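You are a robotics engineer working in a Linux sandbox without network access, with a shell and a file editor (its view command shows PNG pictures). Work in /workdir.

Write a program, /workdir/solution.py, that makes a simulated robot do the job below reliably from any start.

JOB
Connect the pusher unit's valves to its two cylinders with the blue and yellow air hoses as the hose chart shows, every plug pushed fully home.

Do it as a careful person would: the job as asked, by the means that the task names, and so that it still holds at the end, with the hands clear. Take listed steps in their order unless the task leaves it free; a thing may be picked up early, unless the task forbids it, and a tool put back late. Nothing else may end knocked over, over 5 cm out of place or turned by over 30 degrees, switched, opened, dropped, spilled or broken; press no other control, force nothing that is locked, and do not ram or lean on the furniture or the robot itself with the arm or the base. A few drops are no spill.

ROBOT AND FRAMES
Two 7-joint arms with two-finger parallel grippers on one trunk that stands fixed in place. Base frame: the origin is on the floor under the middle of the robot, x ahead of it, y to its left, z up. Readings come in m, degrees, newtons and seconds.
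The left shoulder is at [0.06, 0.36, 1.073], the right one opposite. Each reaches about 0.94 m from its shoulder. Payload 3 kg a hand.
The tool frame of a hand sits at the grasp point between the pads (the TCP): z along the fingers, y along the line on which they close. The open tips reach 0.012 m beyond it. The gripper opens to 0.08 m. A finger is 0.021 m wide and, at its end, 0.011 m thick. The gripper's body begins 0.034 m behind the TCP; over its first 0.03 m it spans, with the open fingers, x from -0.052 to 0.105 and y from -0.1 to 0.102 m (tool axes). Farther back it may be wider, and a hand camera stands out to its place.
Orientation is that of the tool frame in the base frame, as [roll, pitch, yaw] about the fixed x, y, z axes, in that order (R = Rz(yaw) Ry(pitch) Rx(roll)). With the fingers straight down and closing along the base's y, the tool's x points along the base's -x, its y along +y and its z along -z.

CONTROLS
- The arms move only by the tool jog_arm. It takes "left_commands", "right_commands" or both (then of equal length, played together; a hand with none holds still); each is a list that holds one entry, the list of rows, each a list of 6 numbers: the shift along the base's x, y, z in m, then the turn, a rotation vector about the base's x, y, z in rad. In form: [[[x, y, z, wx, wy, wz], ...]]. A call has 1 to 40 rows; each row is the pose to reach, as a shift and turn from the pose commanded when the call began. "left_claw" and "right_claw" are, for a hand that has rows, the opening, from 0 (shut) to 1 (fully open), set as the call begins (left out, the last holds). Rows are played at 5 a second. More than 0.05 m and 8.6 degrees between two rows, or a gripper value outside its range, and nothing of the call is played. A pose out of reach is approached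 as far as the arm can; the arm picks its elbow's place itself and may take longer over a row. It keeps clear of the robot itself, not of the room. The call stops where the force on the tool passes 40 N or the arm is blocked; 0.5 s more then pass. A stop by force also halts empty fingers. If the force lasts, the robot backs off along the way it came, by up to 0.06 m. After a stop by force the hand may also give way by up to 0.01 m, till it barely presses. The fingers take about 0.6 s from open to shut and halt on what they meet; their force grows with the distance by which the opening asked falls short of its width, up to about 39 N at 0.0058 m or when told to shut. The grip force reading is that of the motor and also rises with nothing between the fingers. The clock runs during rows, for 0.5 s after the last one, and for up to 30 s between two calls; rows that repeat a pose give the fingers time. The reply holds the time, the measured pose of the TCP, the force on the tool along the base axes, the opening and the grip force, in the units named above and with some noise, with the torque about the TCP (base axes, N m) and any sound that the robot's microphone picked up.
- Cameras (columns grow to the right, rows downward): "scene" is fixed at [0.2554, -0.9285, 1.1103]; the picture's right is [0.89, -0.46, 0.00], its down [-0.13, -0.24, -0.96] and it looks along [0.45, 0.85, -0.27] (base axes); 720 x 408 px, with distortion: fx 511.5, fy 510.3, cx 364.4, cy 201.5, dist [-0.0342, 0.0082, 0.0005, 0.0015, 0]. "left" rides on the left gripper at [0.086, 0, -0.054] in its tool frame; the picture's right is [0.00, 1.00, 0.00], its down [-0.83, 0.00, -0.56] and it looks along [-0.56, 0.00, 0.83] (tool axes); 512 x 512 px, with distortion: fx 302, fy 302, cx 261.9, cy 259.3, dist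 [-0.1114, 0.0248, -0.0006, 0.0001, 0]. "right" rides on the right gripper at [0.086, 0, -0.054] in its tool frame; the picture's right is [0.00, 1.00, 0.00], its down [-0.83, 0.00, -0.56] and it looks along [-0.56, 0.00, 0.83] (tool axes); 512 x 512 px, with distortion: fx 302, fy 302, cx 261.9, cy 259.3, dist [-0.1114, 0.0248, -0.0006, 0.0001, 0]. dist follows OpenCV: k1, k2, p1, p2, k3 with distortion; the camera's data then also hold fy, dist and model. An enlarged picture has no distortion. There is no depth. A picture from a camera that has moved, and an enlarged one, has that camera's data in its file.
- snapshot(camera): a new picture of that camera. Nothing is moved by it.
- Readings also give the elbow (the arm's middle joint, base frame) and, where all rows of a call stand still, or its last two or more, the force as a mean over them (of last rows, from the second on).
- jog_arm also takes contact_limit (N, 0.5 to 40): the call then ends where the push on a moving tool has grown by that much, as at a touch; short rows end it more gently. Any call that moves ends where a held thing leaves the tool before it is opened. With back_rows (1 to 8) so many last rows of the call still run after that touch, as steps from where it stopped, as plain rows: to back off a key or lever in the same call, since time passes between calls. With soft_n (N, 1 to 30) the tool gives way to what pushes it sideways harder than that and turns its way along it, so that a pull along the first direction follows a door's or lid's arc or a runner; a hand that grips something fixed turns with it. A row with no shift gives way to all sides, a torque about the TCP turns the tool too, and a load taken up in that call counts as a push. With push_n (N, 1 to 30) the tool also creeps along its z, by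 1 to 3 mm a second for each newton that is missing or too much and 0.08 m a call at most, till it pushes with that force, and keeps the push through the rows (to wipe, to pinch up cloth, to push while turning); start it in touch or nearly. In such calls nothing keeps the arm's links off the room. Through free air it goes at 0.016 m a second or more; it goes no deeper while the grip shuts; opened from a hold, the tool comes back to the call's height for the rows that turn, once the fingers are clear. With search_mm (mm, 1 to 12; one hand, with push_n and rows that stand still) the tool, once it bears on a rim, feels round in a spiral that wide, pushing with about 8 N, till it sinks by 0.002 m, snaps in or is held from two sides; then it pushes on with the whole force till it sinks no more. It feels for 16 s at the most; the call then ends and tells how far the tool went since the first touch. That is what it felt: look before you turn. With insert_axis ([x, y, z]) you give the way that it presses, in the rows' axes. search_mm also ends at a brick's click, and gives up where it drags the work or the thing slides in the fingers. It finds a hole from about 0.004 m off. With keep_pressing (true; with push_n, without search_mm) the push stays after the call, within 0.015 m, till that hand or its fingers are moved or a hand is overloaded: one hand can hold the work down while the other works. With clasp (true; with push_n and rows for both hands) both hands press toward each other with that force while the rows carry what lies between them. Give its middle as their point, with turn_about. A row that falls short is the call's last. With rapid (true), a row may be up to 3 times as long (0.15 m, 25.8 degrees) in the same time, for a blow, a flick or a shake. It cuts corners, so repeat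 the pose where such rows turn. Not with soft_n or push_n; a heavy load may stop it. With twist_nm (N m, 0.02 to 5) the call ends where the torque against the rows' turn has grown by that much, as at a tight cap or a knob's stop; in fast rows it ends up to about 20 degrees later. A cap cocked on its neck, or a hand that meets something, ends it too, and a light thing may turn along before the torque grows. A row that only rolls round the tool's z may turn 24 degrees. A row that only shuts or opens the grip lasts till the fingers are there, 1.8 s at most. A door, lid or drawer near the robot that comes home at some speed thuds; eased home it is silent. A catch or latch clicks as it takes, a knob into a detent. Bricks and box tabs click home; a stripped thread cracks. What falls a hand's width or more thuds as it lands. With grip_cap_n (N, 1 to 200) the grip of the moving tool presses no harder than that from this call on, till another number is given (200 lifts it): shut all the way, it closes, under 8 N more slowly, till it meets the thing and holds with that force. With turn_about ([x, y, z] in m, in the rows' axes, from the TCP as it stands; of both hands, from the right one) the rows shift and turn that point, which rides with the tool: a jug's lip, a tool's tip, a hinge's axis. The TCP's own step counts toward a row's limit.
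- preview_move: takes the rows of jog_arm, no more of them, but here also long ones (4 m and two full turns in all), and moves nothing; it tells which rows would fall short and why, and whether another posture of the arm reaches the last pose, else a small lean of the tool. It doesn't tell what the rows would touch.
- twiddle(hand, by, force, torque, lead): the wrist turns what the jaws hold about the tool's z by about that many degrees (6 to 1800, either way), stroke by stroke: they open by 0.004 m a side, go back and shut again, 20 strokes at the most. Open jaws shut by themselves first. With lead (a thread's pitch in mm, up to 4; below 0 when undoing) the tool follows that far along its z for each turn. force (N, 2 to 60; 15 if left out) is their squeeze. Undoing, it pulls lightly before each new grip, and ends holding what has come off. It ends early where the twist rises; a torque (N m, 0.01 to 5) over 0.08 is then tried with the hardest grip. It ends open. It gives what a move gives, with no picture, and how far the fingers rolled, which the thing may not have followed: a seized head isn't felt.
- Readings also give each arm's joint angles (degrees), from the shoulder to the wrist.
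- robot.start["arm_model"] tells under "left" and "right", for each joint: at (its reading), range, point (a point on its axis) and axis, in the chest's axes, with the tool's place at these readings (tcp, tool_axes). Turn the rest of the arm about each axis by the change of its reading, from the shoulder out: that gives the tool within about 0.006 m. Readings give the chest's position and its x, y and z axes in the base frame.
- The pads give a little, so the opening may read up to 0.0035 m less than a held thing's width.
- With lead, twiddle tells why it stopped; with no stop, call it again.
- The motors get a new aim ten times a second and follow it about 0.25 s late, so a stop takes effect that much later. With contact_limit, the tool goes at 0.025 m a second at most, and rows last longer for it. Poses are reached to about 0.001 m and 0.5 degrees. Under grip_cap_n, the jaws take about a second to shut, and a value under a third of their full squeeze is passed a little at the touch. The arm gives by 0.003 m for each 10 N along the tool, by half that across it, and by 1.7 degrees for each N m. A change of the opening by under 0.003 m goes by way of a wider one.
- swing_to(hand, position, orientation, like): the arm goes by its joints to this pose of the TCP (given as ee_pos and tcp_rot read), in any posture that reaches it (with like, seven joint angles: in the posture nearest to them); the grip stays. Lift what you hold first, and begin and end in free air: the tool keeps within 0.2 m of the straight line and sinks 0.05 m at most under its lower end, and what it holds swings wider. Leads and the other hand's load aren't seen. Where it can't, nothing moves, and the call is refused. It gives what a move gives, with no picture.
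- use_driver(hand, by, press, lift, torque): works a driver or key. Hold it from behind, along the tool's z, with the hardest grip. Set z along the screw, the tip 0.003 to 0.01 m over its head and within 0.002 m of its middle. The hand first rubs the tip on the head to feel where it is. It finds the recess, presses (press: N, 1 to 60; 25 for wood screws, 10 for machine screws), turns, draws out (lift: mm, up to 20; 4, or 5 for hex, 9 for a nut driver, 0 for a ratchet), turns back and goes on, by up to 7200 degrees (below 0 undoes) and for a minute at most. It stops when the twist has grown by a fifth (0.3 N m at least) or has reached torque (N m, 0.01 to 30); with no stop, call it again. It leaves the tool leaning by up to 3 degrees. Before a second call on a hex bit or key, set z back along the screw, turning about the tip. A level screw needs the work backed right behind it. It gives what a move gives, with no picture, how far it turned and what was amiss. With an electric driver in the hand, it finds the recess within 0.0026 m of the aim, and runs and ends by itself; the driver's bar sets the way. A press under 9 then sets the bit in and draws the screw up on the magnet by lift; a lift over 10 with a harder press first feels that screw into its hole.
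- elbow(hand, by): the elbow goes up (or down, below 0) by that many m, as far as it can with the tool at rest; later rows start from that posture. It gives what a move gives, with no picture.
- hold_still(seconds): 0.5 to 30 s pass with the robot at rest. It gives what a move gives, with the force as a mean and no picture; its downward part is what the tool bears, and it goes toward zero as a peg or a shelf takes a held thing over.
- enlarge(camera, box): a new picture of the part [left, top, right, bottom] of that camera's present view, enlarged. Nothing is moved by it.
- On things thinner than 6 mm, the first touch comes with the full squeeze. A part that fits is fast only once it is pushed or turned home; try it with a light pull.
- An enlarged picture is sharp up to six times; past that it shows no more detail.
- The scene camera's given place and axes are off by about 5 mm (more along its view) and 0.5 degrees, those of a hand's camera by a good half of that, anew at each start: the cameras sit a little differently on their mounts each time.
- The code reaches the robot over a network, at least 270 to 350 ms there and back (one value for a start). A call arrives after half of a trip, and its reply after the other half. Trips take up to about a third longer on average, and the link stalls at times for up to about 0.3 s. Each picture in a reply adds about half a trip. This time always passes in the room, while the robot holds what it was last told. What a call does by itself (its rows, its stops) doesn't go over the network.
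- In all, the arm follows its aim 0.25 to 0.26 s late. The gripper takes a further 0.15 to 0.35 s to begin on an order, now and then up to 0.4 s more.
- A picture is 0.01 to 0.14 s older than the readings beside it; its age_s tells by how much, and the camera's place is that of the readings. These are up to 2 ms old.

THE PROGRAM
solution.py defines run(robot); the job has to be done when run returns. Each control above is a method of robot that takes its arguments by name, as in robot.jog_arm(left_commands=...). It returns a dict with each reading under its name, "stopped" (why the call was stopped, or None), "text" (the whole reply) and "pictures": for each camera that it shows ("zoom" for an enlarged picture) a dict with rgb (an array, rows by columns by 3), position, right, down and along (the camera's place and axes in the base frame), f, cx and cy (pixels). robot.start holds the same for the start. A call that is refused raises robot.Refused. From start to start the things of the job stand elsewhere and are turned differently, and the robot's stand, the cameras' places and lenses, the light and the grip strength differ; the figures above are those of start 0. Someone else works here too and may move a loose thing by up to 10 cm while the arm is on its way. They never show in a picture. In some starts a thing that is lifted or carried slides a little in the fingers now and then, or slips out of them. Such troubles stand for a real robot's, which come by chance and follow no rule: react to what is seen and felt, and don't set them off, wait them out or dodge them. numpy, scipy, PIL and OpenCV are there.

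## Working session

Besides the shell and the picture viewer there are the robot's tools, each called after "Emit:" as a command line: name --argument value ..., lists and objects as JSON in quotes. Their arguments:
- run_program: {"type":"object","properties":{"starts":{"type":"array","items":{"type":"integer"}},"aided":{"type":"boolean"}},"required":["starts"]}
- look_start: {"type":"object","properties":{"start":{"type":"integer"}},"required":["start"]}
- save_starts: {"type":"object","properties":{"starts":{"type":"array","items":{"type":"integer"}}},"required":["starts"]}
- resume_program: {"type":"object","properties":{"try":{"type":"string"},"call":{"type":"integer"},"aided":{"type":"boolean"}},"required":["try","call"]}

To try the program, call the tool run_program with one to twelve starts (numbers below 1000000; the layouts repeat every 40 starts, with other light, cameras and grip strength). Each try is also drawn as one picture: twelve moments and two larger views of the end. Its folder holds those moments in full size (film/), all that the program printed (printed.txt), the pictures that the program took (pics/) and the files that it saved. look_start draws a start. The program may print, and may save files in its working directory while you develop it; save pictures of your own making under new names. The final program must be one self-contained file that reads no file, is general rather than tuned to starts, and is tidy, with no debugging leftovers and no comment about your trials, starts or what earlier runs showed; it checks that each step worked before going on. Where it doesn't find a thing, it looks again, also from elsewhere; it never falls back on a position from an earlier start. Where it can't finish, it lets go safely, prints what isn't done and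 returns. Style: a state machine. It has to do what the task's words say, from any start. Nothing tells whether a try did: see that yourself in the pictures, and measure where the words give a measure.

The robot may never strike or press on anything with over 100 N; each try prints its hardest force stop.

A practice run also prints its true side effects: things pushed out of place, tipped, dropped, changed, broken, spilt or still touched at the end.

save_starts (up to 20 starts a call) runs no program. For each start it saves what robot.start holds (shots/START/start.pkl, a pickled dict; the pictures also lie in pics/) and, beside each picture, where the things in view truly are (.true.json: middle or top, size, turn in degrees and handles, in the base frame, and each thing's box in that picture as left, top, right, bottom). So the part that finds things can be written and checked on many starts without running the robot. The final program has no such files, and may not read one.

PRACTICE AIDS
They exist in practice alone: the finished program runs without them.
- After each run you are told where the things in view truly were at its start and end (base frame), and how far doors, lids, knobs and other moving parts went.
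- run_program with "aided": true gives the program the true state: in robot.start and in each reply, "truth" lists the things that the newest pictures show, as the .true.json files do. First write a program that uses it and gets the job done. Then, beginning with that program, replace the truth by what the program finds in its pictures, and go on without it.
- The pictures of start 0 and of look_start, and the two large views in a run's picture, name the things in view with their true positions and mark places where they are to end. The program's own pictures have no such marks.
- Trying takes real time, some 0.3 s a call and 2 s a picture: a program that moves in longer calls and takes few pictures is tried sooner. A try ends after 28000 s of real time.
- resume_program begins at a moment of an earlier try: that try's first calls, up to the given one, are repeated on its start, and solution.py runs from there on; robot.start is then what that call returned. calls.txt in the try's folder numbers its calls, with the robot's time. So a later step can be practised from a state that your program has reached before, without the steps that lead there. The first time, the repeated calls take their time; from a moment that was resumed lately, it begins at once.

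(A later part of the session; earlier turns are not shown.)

```bash
cd /workdir; ls; ls src dev | head -100; wc -l src/*.py; cat dev/build.sh dev/mk.sh dev/hook.py
```

```text
dev
pics
runs
shots
solution.py
src
src_016
start0
dev:
base.py
build.sh
cam.py
collect.py
ed.py
exp.py
fitv.py
hook.py
ins.py
ins2.py
io_.py
lg.py
lib.py
lib_016.py
logv.py
m.png
m0.png
m1.png
m2.png
mk.sh
mont.py
probe.py
probe2.py
reh.py
show.py
sim.py
slip.py
snd.py
steps.pkl
t1.py
t10.py
t11.py
t12.py
t13.py
t14.py
t15.py
t2.py
t3.py
t4.py
t5.py
t6.py
t7.py
t8.py
t9.py
views.pkl

src:
a_head.py
b2_hoses.py
b3_bench.py
b4_plan.py
b_view.py
c_arm.py
d_job.py
   96 src/a_head.py
  353 src/b2_hoses.py
   86 src/b3_bench.py
  421 src/b4_plan.py
  168 src/b_view.py
  111 src/c_arm.py
  318 src/d_job.py
 1553 total
#!/bin/bash
cd /workdir; cat src/a_head.py src/b_view.py src/b[2-9]*.py src/c_arm.py $(ls src/d*.py 2>/dev/null) > dev/lib.py
#!/bin/bash
cd /workdir; bash dev/build.sh; cat dev/lib.py dev/hook.py > solution.py; python3 -c "import ast;ast.parse(open('solution.py').read())"; python3 -m pyflakes dev/lib.py 2>/dev/null
exit 0


import pickle as _pk, time as _tm
_np=lambda a,d=4: np.round(np.asarray(a,float),d).tolist()
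_LOG=[]; _SHORT=[]; _N=[0]
def _say(*a):
    with open('log.txt','a') as f: print(*a,file=f)
_play=Arm.play
def _play2(self,rows,**o):
    r=_play(self,rows,**o); rp=self.reply; _N[0]+=1
    _say('   play',_N[0],len(rows),'->',_np(rows[-1][:3]),_np(rows[-1][3:],1),'at',_np(self.pose[:3]),_np(self.pose[3:],1),'w',self.width,'F',rp[self.side+'_wrist_force'],o,'t',rp['clock'],(rp['stopped'] or '')[:100],rp.get('heard',''))
    return r
Arm.play=_play2
_view=Arm.view; _VIEWS=[]
def _view2(self,picture,hide_hand=True):
    v=_view(self,picture,hide_hand); _N[0]+=1; _VIEWS.append(dict(K=v.K,dist=v.dist,cam=(v.camera.p,v.camera.R),tool=(v.tool.p,v.tool.R),width=self.width,hide=hide_hand,gains=self.gains)); _say('   view',len(_VIEWS)-1,'call',_N[0]); return v
Arm.view=_view2
_fit=fit_plug
def fit_plug(views,plug,*a,**k):
    r=_fit(views,plug,*a,**k)
    if len(views)==1:
        _say('   fit: d',_np(1000*plug.frame.inner(r.front),1),'tip',_np(1000*(plug.frame.inner(r.along(STEM))-[STEM,0,0]),1),'dh %.1f dp %.1f q %.2f'%(wrap(r.heading-plug.heading),r.pitch-plug.pitch,r.quality))
        _LOG.append(('fit',len(_VIEWS)-1,vars(plug).copy(),vars(r).copy()))
    return r
_fith=fit_held_plug
def fit_held_plug(view,plug):
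    r=_fith(view,plug)
    _say('   held: d',_np(1000*plug.frame.inner(r.front),1),'tip',_np(1000*(plug.frame.inner(r.along(STEM))-[STEM,0,0]),1),'dp %.1f q %.2f'%(r.pitch-plug.pitch,r.quality))
    _LOG.append(('fit',len(_VIEWS)-1,vars(plug).copy(),vars(r).copy()))
    return r
MOST_STEPS=45
def _hd(h): return dict(plugs=[p and vars(p).copy() for p in h.plugs],path=h.path,cost=h.cost,doubtful=h.doubtful,burdens=[(a,c) for a,_,c in h.burdens])
def _run(self):
    state=self.prepare; t0=_tm.time()
    try:
        while state:
            name=state.__name__; _say(name,'(call %d)'%_N[0]); c=_tm.process_time(); nxt=state()
            if name=='calibrate': _say('   unit',_np(self.arm.work.p),_np(self.arm.camera_error.p))
            if name=='survey':
                _say('   hoses',[(h.colour,h.ports,int(h.cost),h.doubtful,all(h.plugs)) for h in self.hoses],'cpu %.1f'%(_tm.process_time()-c))
                _LOG.append(('survey',len(_VIEWS),[_hd(h) for h in self.hoses],set(self.latched)))
                if nxt==self.survey: _SHORT.append('?')
            if name=='plan' and nxt==self.approach:
                s=self.step; _say('   step',s.kind,s.hose.colour,s.hose.ports,s.node,_np(s.grip,3),s.goal is not None and _np(s.goal,3),s.port,'%.2f'%s.worth,'cpu %.1f'%(_tm.process_time()-c))
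                _LOG.append(('step',s.kind,[i for i,h in enumerate(self.hoses) if h is s.hose][0],s.node,s.grip.copy(),s.goal,s.port,s.worth))
                _SHORT.append(' '+(s.kind if s.kind!='connect' else s.port.replace('pusher ','').replace(' ','')))
            if nxt and nxt.__name__ in('set_back','take_back','withdraw','regrip') : _SHORT.append('[%s>%s]'%(name,nxt.__name__[:4]))
            state=nxt
    finally:
        _pk.dump((_LOG,_VIEWS),open('log.pkl','wb'))
        print(''.join(_SHORT),'| real %.0f'%(_tm.time()-t0))
Job.run=_run

INJECT=False
if INJECT:
    _insp=Job.inspect; _K=[0]
    def _inspect(self):
        nxt=_insp(self)
        if nxt==self.line_up and self.attempts==0:
            k=_K[0]; _K[0]+=1
            dy,dz,dp=[(3,0,0),(0,0,0),(-1.7,0,0),(0,2.8,0),(0,0,6),(0,-1.7,0),(0,0,-6),(-2.5,-2.5,0)][k%8]
            self.held=Plug(self.held.colour,self.held.front,self.held.heading,self.held.pitch).moved(self.arm.frame)
            p=self.held; tip=p.along(STEM)+[0,dy/1000,dz/1000]; p.pitch+=dp; p.front=tip-STEM*direction(p.heading,p.pitch)
            self.held=p.moved(self.arm.frame.inverse()); _say('   inject',dy,dz,dp)
        return nxt
    _inspect.__name__='inspect'; Job.inspect=_inspect
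```

```bash
cd /workdir; cat src/a_head.py src/c_arm.py
```

```text
"""Connects the pusher unit's valves to its cylinders with the four air hoses.

The right arm does the work and its hand camera does the looking; the left arm
stands aside. All planning is done in the unit's own frame, which is found from
the eight coloured port rings: the origin is in the middle of the row of ports,
x points into the ports, y along the row to the left, z up.
"""
from dataclasses import dataclass
from functools import lru_cache
from itertools import combinations

import cv2
import numpy as np
from scipy.ndimage import minimum_filter1d
from scipy.optimize import least_squares
from scipy.spatial import cKDTree
from scipy.spatial.transform import Rotation

BLUE, YELLOW = 0, 1

# The unit's ports: place along the row (m) and colour.
PORTS = {
    "pusher 1 BACK": (0.205, YELLOW), "pusher 1 OUT": (0.115, BLUE),
    "1A": (0.054, BLUE), "1B": (0.018, YELLOW), "2A": (-0.018, BLUE), "2B": (-0.054, YELLOW),
    "pusher 2 OUT": (-0.115, BLUE), "pusher 2 BACK": (-0.205, YELLOW),
}
# The hose chart: from valve to cylinder.
CHART = [("1A", "pusher 1 OUT"), ("1B", "pusher 1 BACK"), ("2A", "pusher 2 OUT"), ("2B", "pusher 2 BACK")]
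VALVES = [valve for valve, _ in CHART]
PARTNER = {a: b for pair in CHART for a, b in (pair, pair[::-1])}

TABLE = -0.035                  # the table top in the unit's frame
RING_R = 0.0085
BARREL_R, BARREL, SHOULDER, NECK_R, STEM = 0.007, 0.030, 0.024, 0.0045, 0.013
TUBE_R, TUBE = 0.0025, 0.342    # the tube runs from one barrel's back to the other's
SHOULDER_PLACE = np.array([0.06, -0.36, 1.073])     # of the right arm, in the base frame


# ---------------------------------------------------------------- geometry

def turn(axis, degrees):
    return Rotation.from_euler(axis, degrees, degrees=True).as_matrix()


def hand_axes(yaw, tilt=0.0):
    """Tool axes with the fingers down and tipped forward by tilt, the camera behind them."""
    return np.stack([-direction(yaw, tilt), direction(yaw + 90.0, 0.0 * tilt), direction(yaw, tilt - 90.0)], -1)


def direction(heading, pitch=0.0):
    h, p = np.broadcast_arrays(np.radians(heading), np.radians(pitch))
    return np.stack([np.cos(p) * np.cos(h), np.cos(p) * np.sin(h), np.sin(p)], -1)


def wrap(degrees):
    return (degrees + 180.0) % 360.0 - 180.0


def box_corners(x, y, z):
    return np.array([[a, b, c] for a in x for b in y for c in z], float)


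def port_place(name):
    return np.array([0.0, PORTS[name][0], 0.0])


@dataclass
class Frame:
    """A place and axes, given in an outer frame."""
    p: np.ndarray
    R: np.ndarray

    def outer(self, points):
        return points @ self.R.T + self.p

    def inner(self, points):
        return (points - self.p) @ self.R

    def __matmul__(self, other):
        return Frame(self.outer(other.p), self.R @ other.R)

    def inverse(self):
        return Frame(-self.p @ self.R, self.R.T)


IDENTITY = Frame(np.zeros(3), np.eye(3))


def tool_frame(reply, side="right"):
    return Frame(np.array(reply[side + "_ee_pos"], float), turn("xyz", reply[side + "_tcp_rot"]))


def camera_frame(picture):
    u, _, vt = np.linalg.svd(np.array([picture["right"], picture["down"], picture["along"]], float).T)
    return Frame(np.array(picture["position"], float), u @ vt)



# ---------------------------------------------------------------- the arm

MOST_ROWS = 34                  # of one call, leaving a few for a hand that has to straighten up first


def hand_frame(pose):
    return Frame(np.asarray(pose[:3], float), hand_axes(pose[3], pose[4]))


class Arm:
    """Moves one arm to hand poses (x, y, z, yaw, tilt) in the work frame, and takes its camera's pictures."""

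    def __init__(self, robot, side):
        self.robot, self.side = robot, side
        self.reply = robot.start
        self.work = IDENTITY
        self.mount = tool_frame(robot.start, side).inverse() @ camera_frame(robot.start["pictures"][side])
        self.camera_error = IDENTITY
        self.gains = None
        self.heard = ""

    @property
    def frame(self):
        return self.work.inverse() @ tool_frame(self.reply, self.side)

    @property
    def pose(self):
        frame = self.frame
        yaw = np.degrees(np.arctan2(-frame.R[0, 1], frame.R[1, 1]))
        fingers = frame.R[:, 2]
        return np.r_[frame.p, yaw, np.degrees(np.arctan2(fingers @ direction(yaw), -fingers[2]))]

    @property
    def width(self):
        return self.reply[self.side + "_width"]

    def play(self, rows, **options):
        """One call through these poses; False if it was stopped or refused."""
        here = tool_frame(self.reply, self.side)
        frames = [self.work @ hand_frame(row) for row in rows]
        offsets = np.array([np.r_[frame.p - here.p, Rotation.from_matrix(frame.R @ here.R.T).as_rotvec()]
                            for frame in frames])
        parts = int(max(np.linalg.norm(offsets[0, :3]) / 0.045, np.degrees(np.linalg.norm(offsets[0, 3:])) / 8)) + 1
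        offsets = np.r_[np.linspace(0, offsets[0], parts + 1)[1:-1], offsets]
        try:
            self.reply = self.robot.jog_arm(**{self.side + "_commands": [offsets.tolist()]}, **options)
        except self.robot.Refused:
            return False
        self.listen(self.reply)
        return not self.reply["stopped"]

    def move(self, *poses, step=0.04, rest=1, **options):
        """Goes through the poses; False if it was stopped or fell short."""
        rows = [self.pose]
        for pose in np.array(poses, float):
            change = pose - rows[-1]
            count = max(np.linalg.norm(change[:3]) / step, np.linalg.norm(change[3:]) / 7.5, 1)
            rows += list(np.linspace(rows[-1], pose, int(np.ceil(count)) + 1)[1:])
        goal = rows[-1]
        rows = rows[1:] + [goal] * rest
        while rows:
            turned = np.abs(np.array(rows[:MOST_ROWS])[:, 3] - rows[0][3]) > 140
            count = turned.argmax() if turned.any() else MOST_ROWS
            if not self.play(rows[:count], **options):
                return False
            rows = rows[count:]
        miss = np.abs(self.pose - goal)
        return miss[:3].max() < 0.008 and miss[3:].max() < 4

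    def settle(self, pose, **options):
        """Goes to the pose and takes out what is left of the error."""
        for _ in range(3):
            if not self.move(pose, step=0.01, rest=2, **options):
                return False
            if np.abs(self.pose - pose)[:3].max() < 0.0005:
                break
        return True

    def listen(self, reply):
        self.heard += str(reply.get("heard", ""))
        return reply

    def set_opening(self, opening):
        self.play([self.pose] * 4, **self.claw(opening))

    def claw(self, opening):
        return {self.side + "_claw": opening / 0.08}

    def view(self, picture, hide_hand=True):
        given = self.work.inverse() @ camera_frame(picture)
        view = View(picture, given @ self.camera_error, given @ self.mount.inverse())
        if hide_hand:
            view.hide_hand(self.width)
        if self.gains is None:
            self.gains = colour_gains(view)
        view.classify(self.gains)
        return view

    def look(self):
        return self.view(self.listen(self.robot.snapshot(camera=self.side))["pictures"][self.side])

    def look_at(self, point, radius, hide_hand=True):
        """An enlarged picture of what lies within this radius of the point."""
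        lens = self.robot.start["pictures"][self.side]
        whole = View(lens, self.frame @ self.mount @ self.camera_error, self.frame)
        half = radius / whole.pixel_size(point)
        middle = np.clip(whole.project(point), half, np.array(whole.rgb.shape[1::-1]) - half - 1)
        box = [int(round(edge)) for edge in np.r_[middle - half, middle + half]]
        return self.view(self.listen(self.robot.enlarge(camera=self.side, box=box))["pictures"]["zoom"], hide_hand)
```

```bash
cd /workdir; cat src/d_job.py
```

```text
# ---------------------------------------------------------------- the job

PARKED = (0.35, 0.5, 1.12, 0, 0)                # the left hand, in the base frame
SEARCH_POSES = [(0.62, -0.15, 1.0, 0, 5), (0.55, -0.15, 1.08, 0, 5), (0.58, -0.32, 1.05, 0, 5),
                (0.58, 0.02, 1.05, 0, 5), (0.48, -0.15, 1.08, 0, 15)]
CALIBRATION_POSES = [(-0.08, 0.10, 0.10, 0, 28), (-0.09, 0.06, 0.11, -45, 12), (-0.09, -0.06, 0.11, 45, 12),
                     (-0.08, -0.10, 0.10, 0, 28), (-0.07, 0, 0.14, 0, -12)]
SURVEY_POSES = np.array([(-0.17, -0.22, 0.235, 0, 0), (-0.10, -0.08, 0.21, 0, -15),
                         (-0.10, 0.08, 0.21, 0, -15), (-0.17, 0.22, 0.235, 0, 0)])
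TRAVEL_HEIGHT = 0.11
MOST_STEPS = 60
MOST_ATTEMPTS = 4               # at one port before the plug is let go


def port_grip(port):
    """The hand's pose for gripping a plug that sticks in this port."""
    return np.array([-0.024, PORTS[port][0], touch_height(TILT) - TABLE - BARREL_R, 0, TILT])


class Job:
    """The state machine: each state is a method that returns the next one, or None at the end."""

    def __init__(self, robot):
        self.robot = robot
        self.arm = Arm(robot, "right")
        self.rng = np.random.default_rng(0)
        self.search_poses = list(SEARCH_POSES)
        self.table_error = None     # how much higher the table was felt than it is taken to be
        self.latched = set()        # ports whose plug has gone home and withstood a pull
        self.silent = set()         # those of them at which no snap was heard
        self.setbacks = []          # steps that went wrong
        self.steps = self.tidied = self.relooks = self.attempts = 0
        self.hoses, self.bench, self.step = [], None, None
        self.held = None            # the gripped plug, in the tool frame

    def run(self):
        state = self.prepare
        while state:
            state = state()

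    # ---- looking

    def prepare(self):
        Arm(self.robot, "left").move(PARKED)
        return self.find_unit

    def find_unit(self):
        arm = self.arm
        arm.work = IDENTITY
        if not self.search_poses:
            return self.finish
        arm.move(self.search_poses.pop(0), **arm.claw(0.08))
        unit = find_port_row(arm.look())
        if unit is None or np.linalg.norm(unit.p - arm.frame.p) > 0.45:
            return self.find_unit
        arm.work = unit
        return self.calibrate

    def calibrate(self):
        """Measures the unit's place and the camera's mounting from several close views of the port rings."""
        arm, sightings = self.arm, []
        for pose in CALIBRATION_POSES:
            arm.move(pose, rest=2)
            view = arm.look()
            sightings += [(view, name, ring_middle(view, IDENTITY, name)) for name in PORTS]
        sightings = [sighting for sighting in sightings if sighting[2] is not None]
        if len(sightings) < 14:
            return self.find_unit
        unit, error, miss = calibrate(sightings, IDENTITY)
        if miss > 0.6:
            return self.find_unit
        arm.work, arm.camera_error = arm.work @ unit, error
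        return self.survey

    def survey(self):
        """Looks over the whole table, from other places each time it has to look again."""
        arm, views = self.arm, []
        scatter = self.rng.uniform(-1, 1, SURVEY_POSES.shape) * [0.03, 0.04, 0.02, 15, 0]
        for pose in (SURVEY_POSES + scatter * (self.relooks > 0))[::1 if arm.pose[1] < 0 else -1]:
            arm.move(pose, **arm.claw(0.08))
            views.append(arm.look())
        self.bench = Bench(views, arm.work.inner(SHOULDER_PLACE), filled_ports(views))
        self.hoses = find_hoses(views, self.bench)
        whole = len(self.hoses) == len(CHART) and self.latched <= self.bench.filled
        traced = all(all(hose.plugs) and not (hose.doubtful and all(hose.ports)) for hose in self.hoses)
        if self.relooks < (3 if not whole else 1 if not traced else 0):
            self.relooks += 1
            return self.survey
        if "pop" in arm.heard and self.latched <= self.bench.filled:
            self.latched.clear()        # some plug has come unlatched without leaving its port
        self.latched &= self.bench.filled
        self.relooks, arm.heard = 0, ""
        return self.plan

    def plan(self):
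        self.steps += 1
        self.attempts = 0
        if all(set(hose.ports) <= self.latched for hose in self.hoses) or self.steps > MOST_STEPS:
            return self.finish
        for hose in self.hoses:
            for port, node in zip(hose.ports, GRIP_NODES):
                if port and port not in self.latched:
                    self.step = Step("reseat", hose, node, port_grip(port), port=port)
                    return self.approach
        self.step = Planner(self.bench, self.hoses, self.setbacks, self.rng).choose(self.tidied)
        if self.step is None:
            self.relooks = 1
            return self.survey
        self.tidied = 0 if self.step.kind == "connect" else self.tidied + 1
        return self.approach

    # ---- taking hold

    def approach(self):
        """Hovers over the grip, checks that the hose still lies there and comes down close to it."""
        arm, step = self.arm, self.step
        hover = at_height(step.grip, step.grip[2] + 0.05)
        if not (arm.move(at_height(hover, TRAVEL_HEIGHT), **arm.claw(0.0 if step.kind == "rake" else GAP), rest=0)
                and arm.move(hover, rest=2, step=0.02)):
            return self.set_back
        if step.kind == "connect":
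            seen = step.hose.plugs[GRIP_NODES.index(step.node)]
            view = arm.look_at(seen.along(-0.012), 0.035)
            lying = Plug(seen.colour, np.r_[seen.front[:2], TABLE + BARREL_R], seen.heading)
            plug = fit_plug([view], lying, (0.003, 0.002, 0, 5, 0), band=0.002)
            if plug.quality < 0.45 or np.linalg.norm(plug.front - lying.front) > 0.009:
                return self.set_back
            step.grip = table_poses(plug.along(-GRIP_BACK), step.grip[3] + wrap(plug.heading - step.grip[3]), TILT)
            if self.bench.hand_margin(step.grip) < -0.004:
                return self.set_back
        elif not still_there(arm.look(), step.hose, step.node):
            return self.set_back
        if not arm.settle(at_height(step.grip, step.grip[2] + 0.017), contact_limit=6):
            return self.set_back
        if step.grip[2] > touch_height(step.grip[4]) + 0.002:
            return self.grip if arm.settle(step.grip, contact_limit=5) else self.set_back
        return self.feel_table if self.table_error is None else self.descend

    def feel_table(self):
        """Lowers the fingers till they touch the table, which has to be about where it is expected."""
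        arm, grip = self.arm, self.step.grip
        heights = grip[2] + np.linspace(0.005, -0.005, 16)
        arm.move(*(at_height(grip, z) for z in heights), step=0.003, contact_limit=4)
        error = arm.pose[2] - grip[2]
        if abs(error) > 0.0022:
            return self.set_back
        self.table_error = error
        return self.descend

    def descend(self):
        """Brings the fingers down round the hose, to just above the table."""
        arm, step = self.arm, self.step
        step.grip[2] += self.table_error + (0.0016 if step.kind == "rake" else 0.0008)
        heights = [z for z in step.grip[2] + np.linspace(0.004, 0.001, 4) if z < arm.pose[2]]
        arm.move(*(at_height(step.grip, z) for z in heights), step.grip, step=0.002, contact_limit=4)
        if arm.pose[2] > step.grip[2] + 0.0018:
            return self.set_back
        return self.rake if step.kind == "rake" else self.grip

    def grip(self):
        arm, step = self.arm, self.step
        on_plug = step.node in GRIP_NODES
        arm.set_opening(0.0 if on_plug else 0.001)
        if not (0.002 if step.kind == "shift" else 0.0108) < arm.width < (0.0145 if on_plug else 0.0065):
            return self.set_back
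        if step.kind == "shift":
            return self.shift
        height = 0.0 if step.kind == "reseat" else TABLE + BARREL_R
        front = np.r_[arm.pose[:2], height] + GRIP_BACK * direction(arm.pose[3])
        self.held = Plug(step.hose.colour, front, arm.pose[3]).moved(arm.frame.inverse())
        return self.push if step.kind == "reseat" else self.carry

    def lead(self, goal, lowest):
        """Carries what is held over to the goal, as low as the things on the way allow."""
        start = self.arm.pose
        for z in np.arange(lowest, 0.075, 0.005):
            way = np.linspace(at_height(start, z), at_height(goal, z), 30)
            if self.bench.hand_margin(way).min() > 0:
                break
        return self.arm.move(way[0], way[-1], step=0.015, rest=0, contact_limit=10)

    # ---- tidying

    def rake(self):
        goal = at_height(self.step.goal, self.step.goal[2] + self.table_error + 0.0016)
        swept = self.arm.move(goal, step=0.01, contact_limit=8)
        return self.release if swept else self.set_back

    def shift(self):
        if not self.lead(self.step.goal, TABLE + 0.035):
            self.setbacks.append(self.step)
        return self.set_down

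    def set_down(self):
        """Lowers what is held till it meets the table or whatever lies there."""
        pose = self.arm.pose
        if self.arm.width > 0.002:
            low = touch_height(pose[4]) + (self.table_error or 0) + 0.002
            self.arm.move(at_height(pose, low + 0.003), at_height(pose, low + 0.0015), at_height(pose, low),
                          step=0.004, contact_limit=4)
        return self.release

    # ---- connecting

    def pose_for(self, front):
        """The hand pose that holds the plug level, facing the unit, with its front at this place."""
        plug = self.held.moved(hand_frame((0, 0, 0, 0, TILT)))
        tilt = np.clip(TILT - plug.pitch, TILT - 5, TILT + 9)
        plug = self.held.moved(hand_frame((0, 0, 0, 0, tilt)))
        return np.r_[front - plug.along(STEM) + [STEM, 0, 0], 0, tilt]

    def carry(self):
        lined_up = self.pose_for(port_place(self.step.port) - [STANDOFF, 0, 0])
        return self.inspect if self.lead(lined_up, 0.035) else self.take_back

    def inspect(self):
        """Looks how the plug sits between the fingers now."""
        arm = self.arm
        if not arm.move(self.pose_for(port_place(self.step.port) + [-0.028, 0, 0.012]), step=0.01, contact_limit=8):
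            return self.take_back
        expected = self.held.moved(arm.frame)
        view = arm.look_at(expected.along(-0.014), 0.02, hide_hand=False)
        plug = fit_held_plug(view, expected)
        self.held = plug.moved(arm.frame.inverse())
        standard = self.held.moved(hand_frame((0, 0, 0, 0, TILT)))
        if plug.quality < 0.35 or not -12 < standard.pitch < 6 or standard.front[0] < 0.0145 or arm.width < 0.0108:
            return self.take_back
        return self.line_up

    def line_up(self):
        self.attempts += 1
        before_port = self.pose_for(port_place(self.step.port) - [STEM + 0.009, 0, 0])
        return self.push if self.arm.settle(before_port, contact_limit=5) else self.withdraw

    def push(self):
        """Pushes the plug in till it snaps; failing that, feels for the way in and pushes harder."""
        arm = self.arm
        arm.heard = ""
        arm.move(self.pose_for(port_place(self.step.port) + [0.009, 0, 0]), step=0.0012, contact_limit=17)
        if "snap" not in arm.heard:
            arm.play([arm.pose] * 2, push_n=24, search_mm=4, insert_axis=arm.work.R[:, 0].tolist())
        return self.test_hold

    def test_hold(self):
        """A plug that is home has snapped in and withstands a light pull."""
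        arm, port = self.arm, self.step.port
        home = arm.pose
        arm.move(home - [0.014, 0, 0, 0, 0], step=0.0008, contact_limit=5)
        sounds, arm.heard = arm.heard, ""
        if arm.width < 0.0108:
            return self.set_back
        if not arm.reply["stopped"] or home[0] - arm.pose[0] > 0.003:
            return self.withdraw
        if "snap" in sounds and "pop" not in sounds.rpartition("snap")[2]:
            self.silent.discard(port)
        elif self.attempts < MOST_ATTEMPTS:
            return self.regrip
        else:
            self.silent.add(port)
        self.latched.add(port)
        return self.release

    def regrip(self):
        """Takes a new hold of a plug that sticks short of home, so that the fingers don't cant it."""
        arm, step = self.arm, self.step
        self.attempts += 1
        step.kind, step.grip = "reseat", port_grip(step.port)
        arm.set_opening(GAP)
        return self.grip if arm.settle(step.grip, contact_limit=5) else self.set_back

    def withdraw(self):
        """Draws a plug that has not gone home back from its port."""
        arm, step = self.arm, self.step
        if not arm.move(np.r_[-0.028 - GRIP_BACK, arm.pose[1:]], step=0.002, contact_limit=8):
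            return self.set_back
        if step.kind == "reseat":
            step.kind, step.grip = "connect", table_poses(np.array([-0.1, arm.pose[1]]), 0.0, TILT)
        return self.inspect if self.attempts < MOST_ATTEMPTS else self.take_back

    def take_back(self):
        """Lays the plug down where it was picked up."""
        self.setbacks.append(self.step)
        if self.arm.width > 0.002:
            self.lead(self.step.grip, 0.035)
        return self.set_down

    # ---- letting go

    def set_back(self):
        self.setbacks.append(self.step)
        return self.release

    def release(self):
        arm = self.arm
        if self.step.kind != "rake" and arm.width < GAP - 0.003:
            arm.set_opening(GAP)
        pose = arm.pose
        if self.step.kind == "rake":
            pose[:2] += 0.008 * direction(pose[3])[:2]
        arm.move(pose, at_height(pose, max(pose[2], TRAVEL_HEIGHT)), step=0.015, rest=0)
        return self.survey

    def finish(self):
        hoses = {frozenset(hose.ports): hose for hose in self.hoses if set(hose.ports) <= self.latched}
        for valve, cylinder in CHART:
            hose = hoses.get(frozenset((valve, cylinder)))
            if hose is None:
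                print(f"Not done: the hose from {valve} to {cylinder}.")
            elif hose.doubtful or self.silent & {valve, cylinder}:
                print(f"Plugged in, but not confirmed: the hose from {valve} to {cylinder}.")
            else:
                print(f"Done: {valve} to {cylinder}.")


def run(robot):
    Job(robot).run()
```

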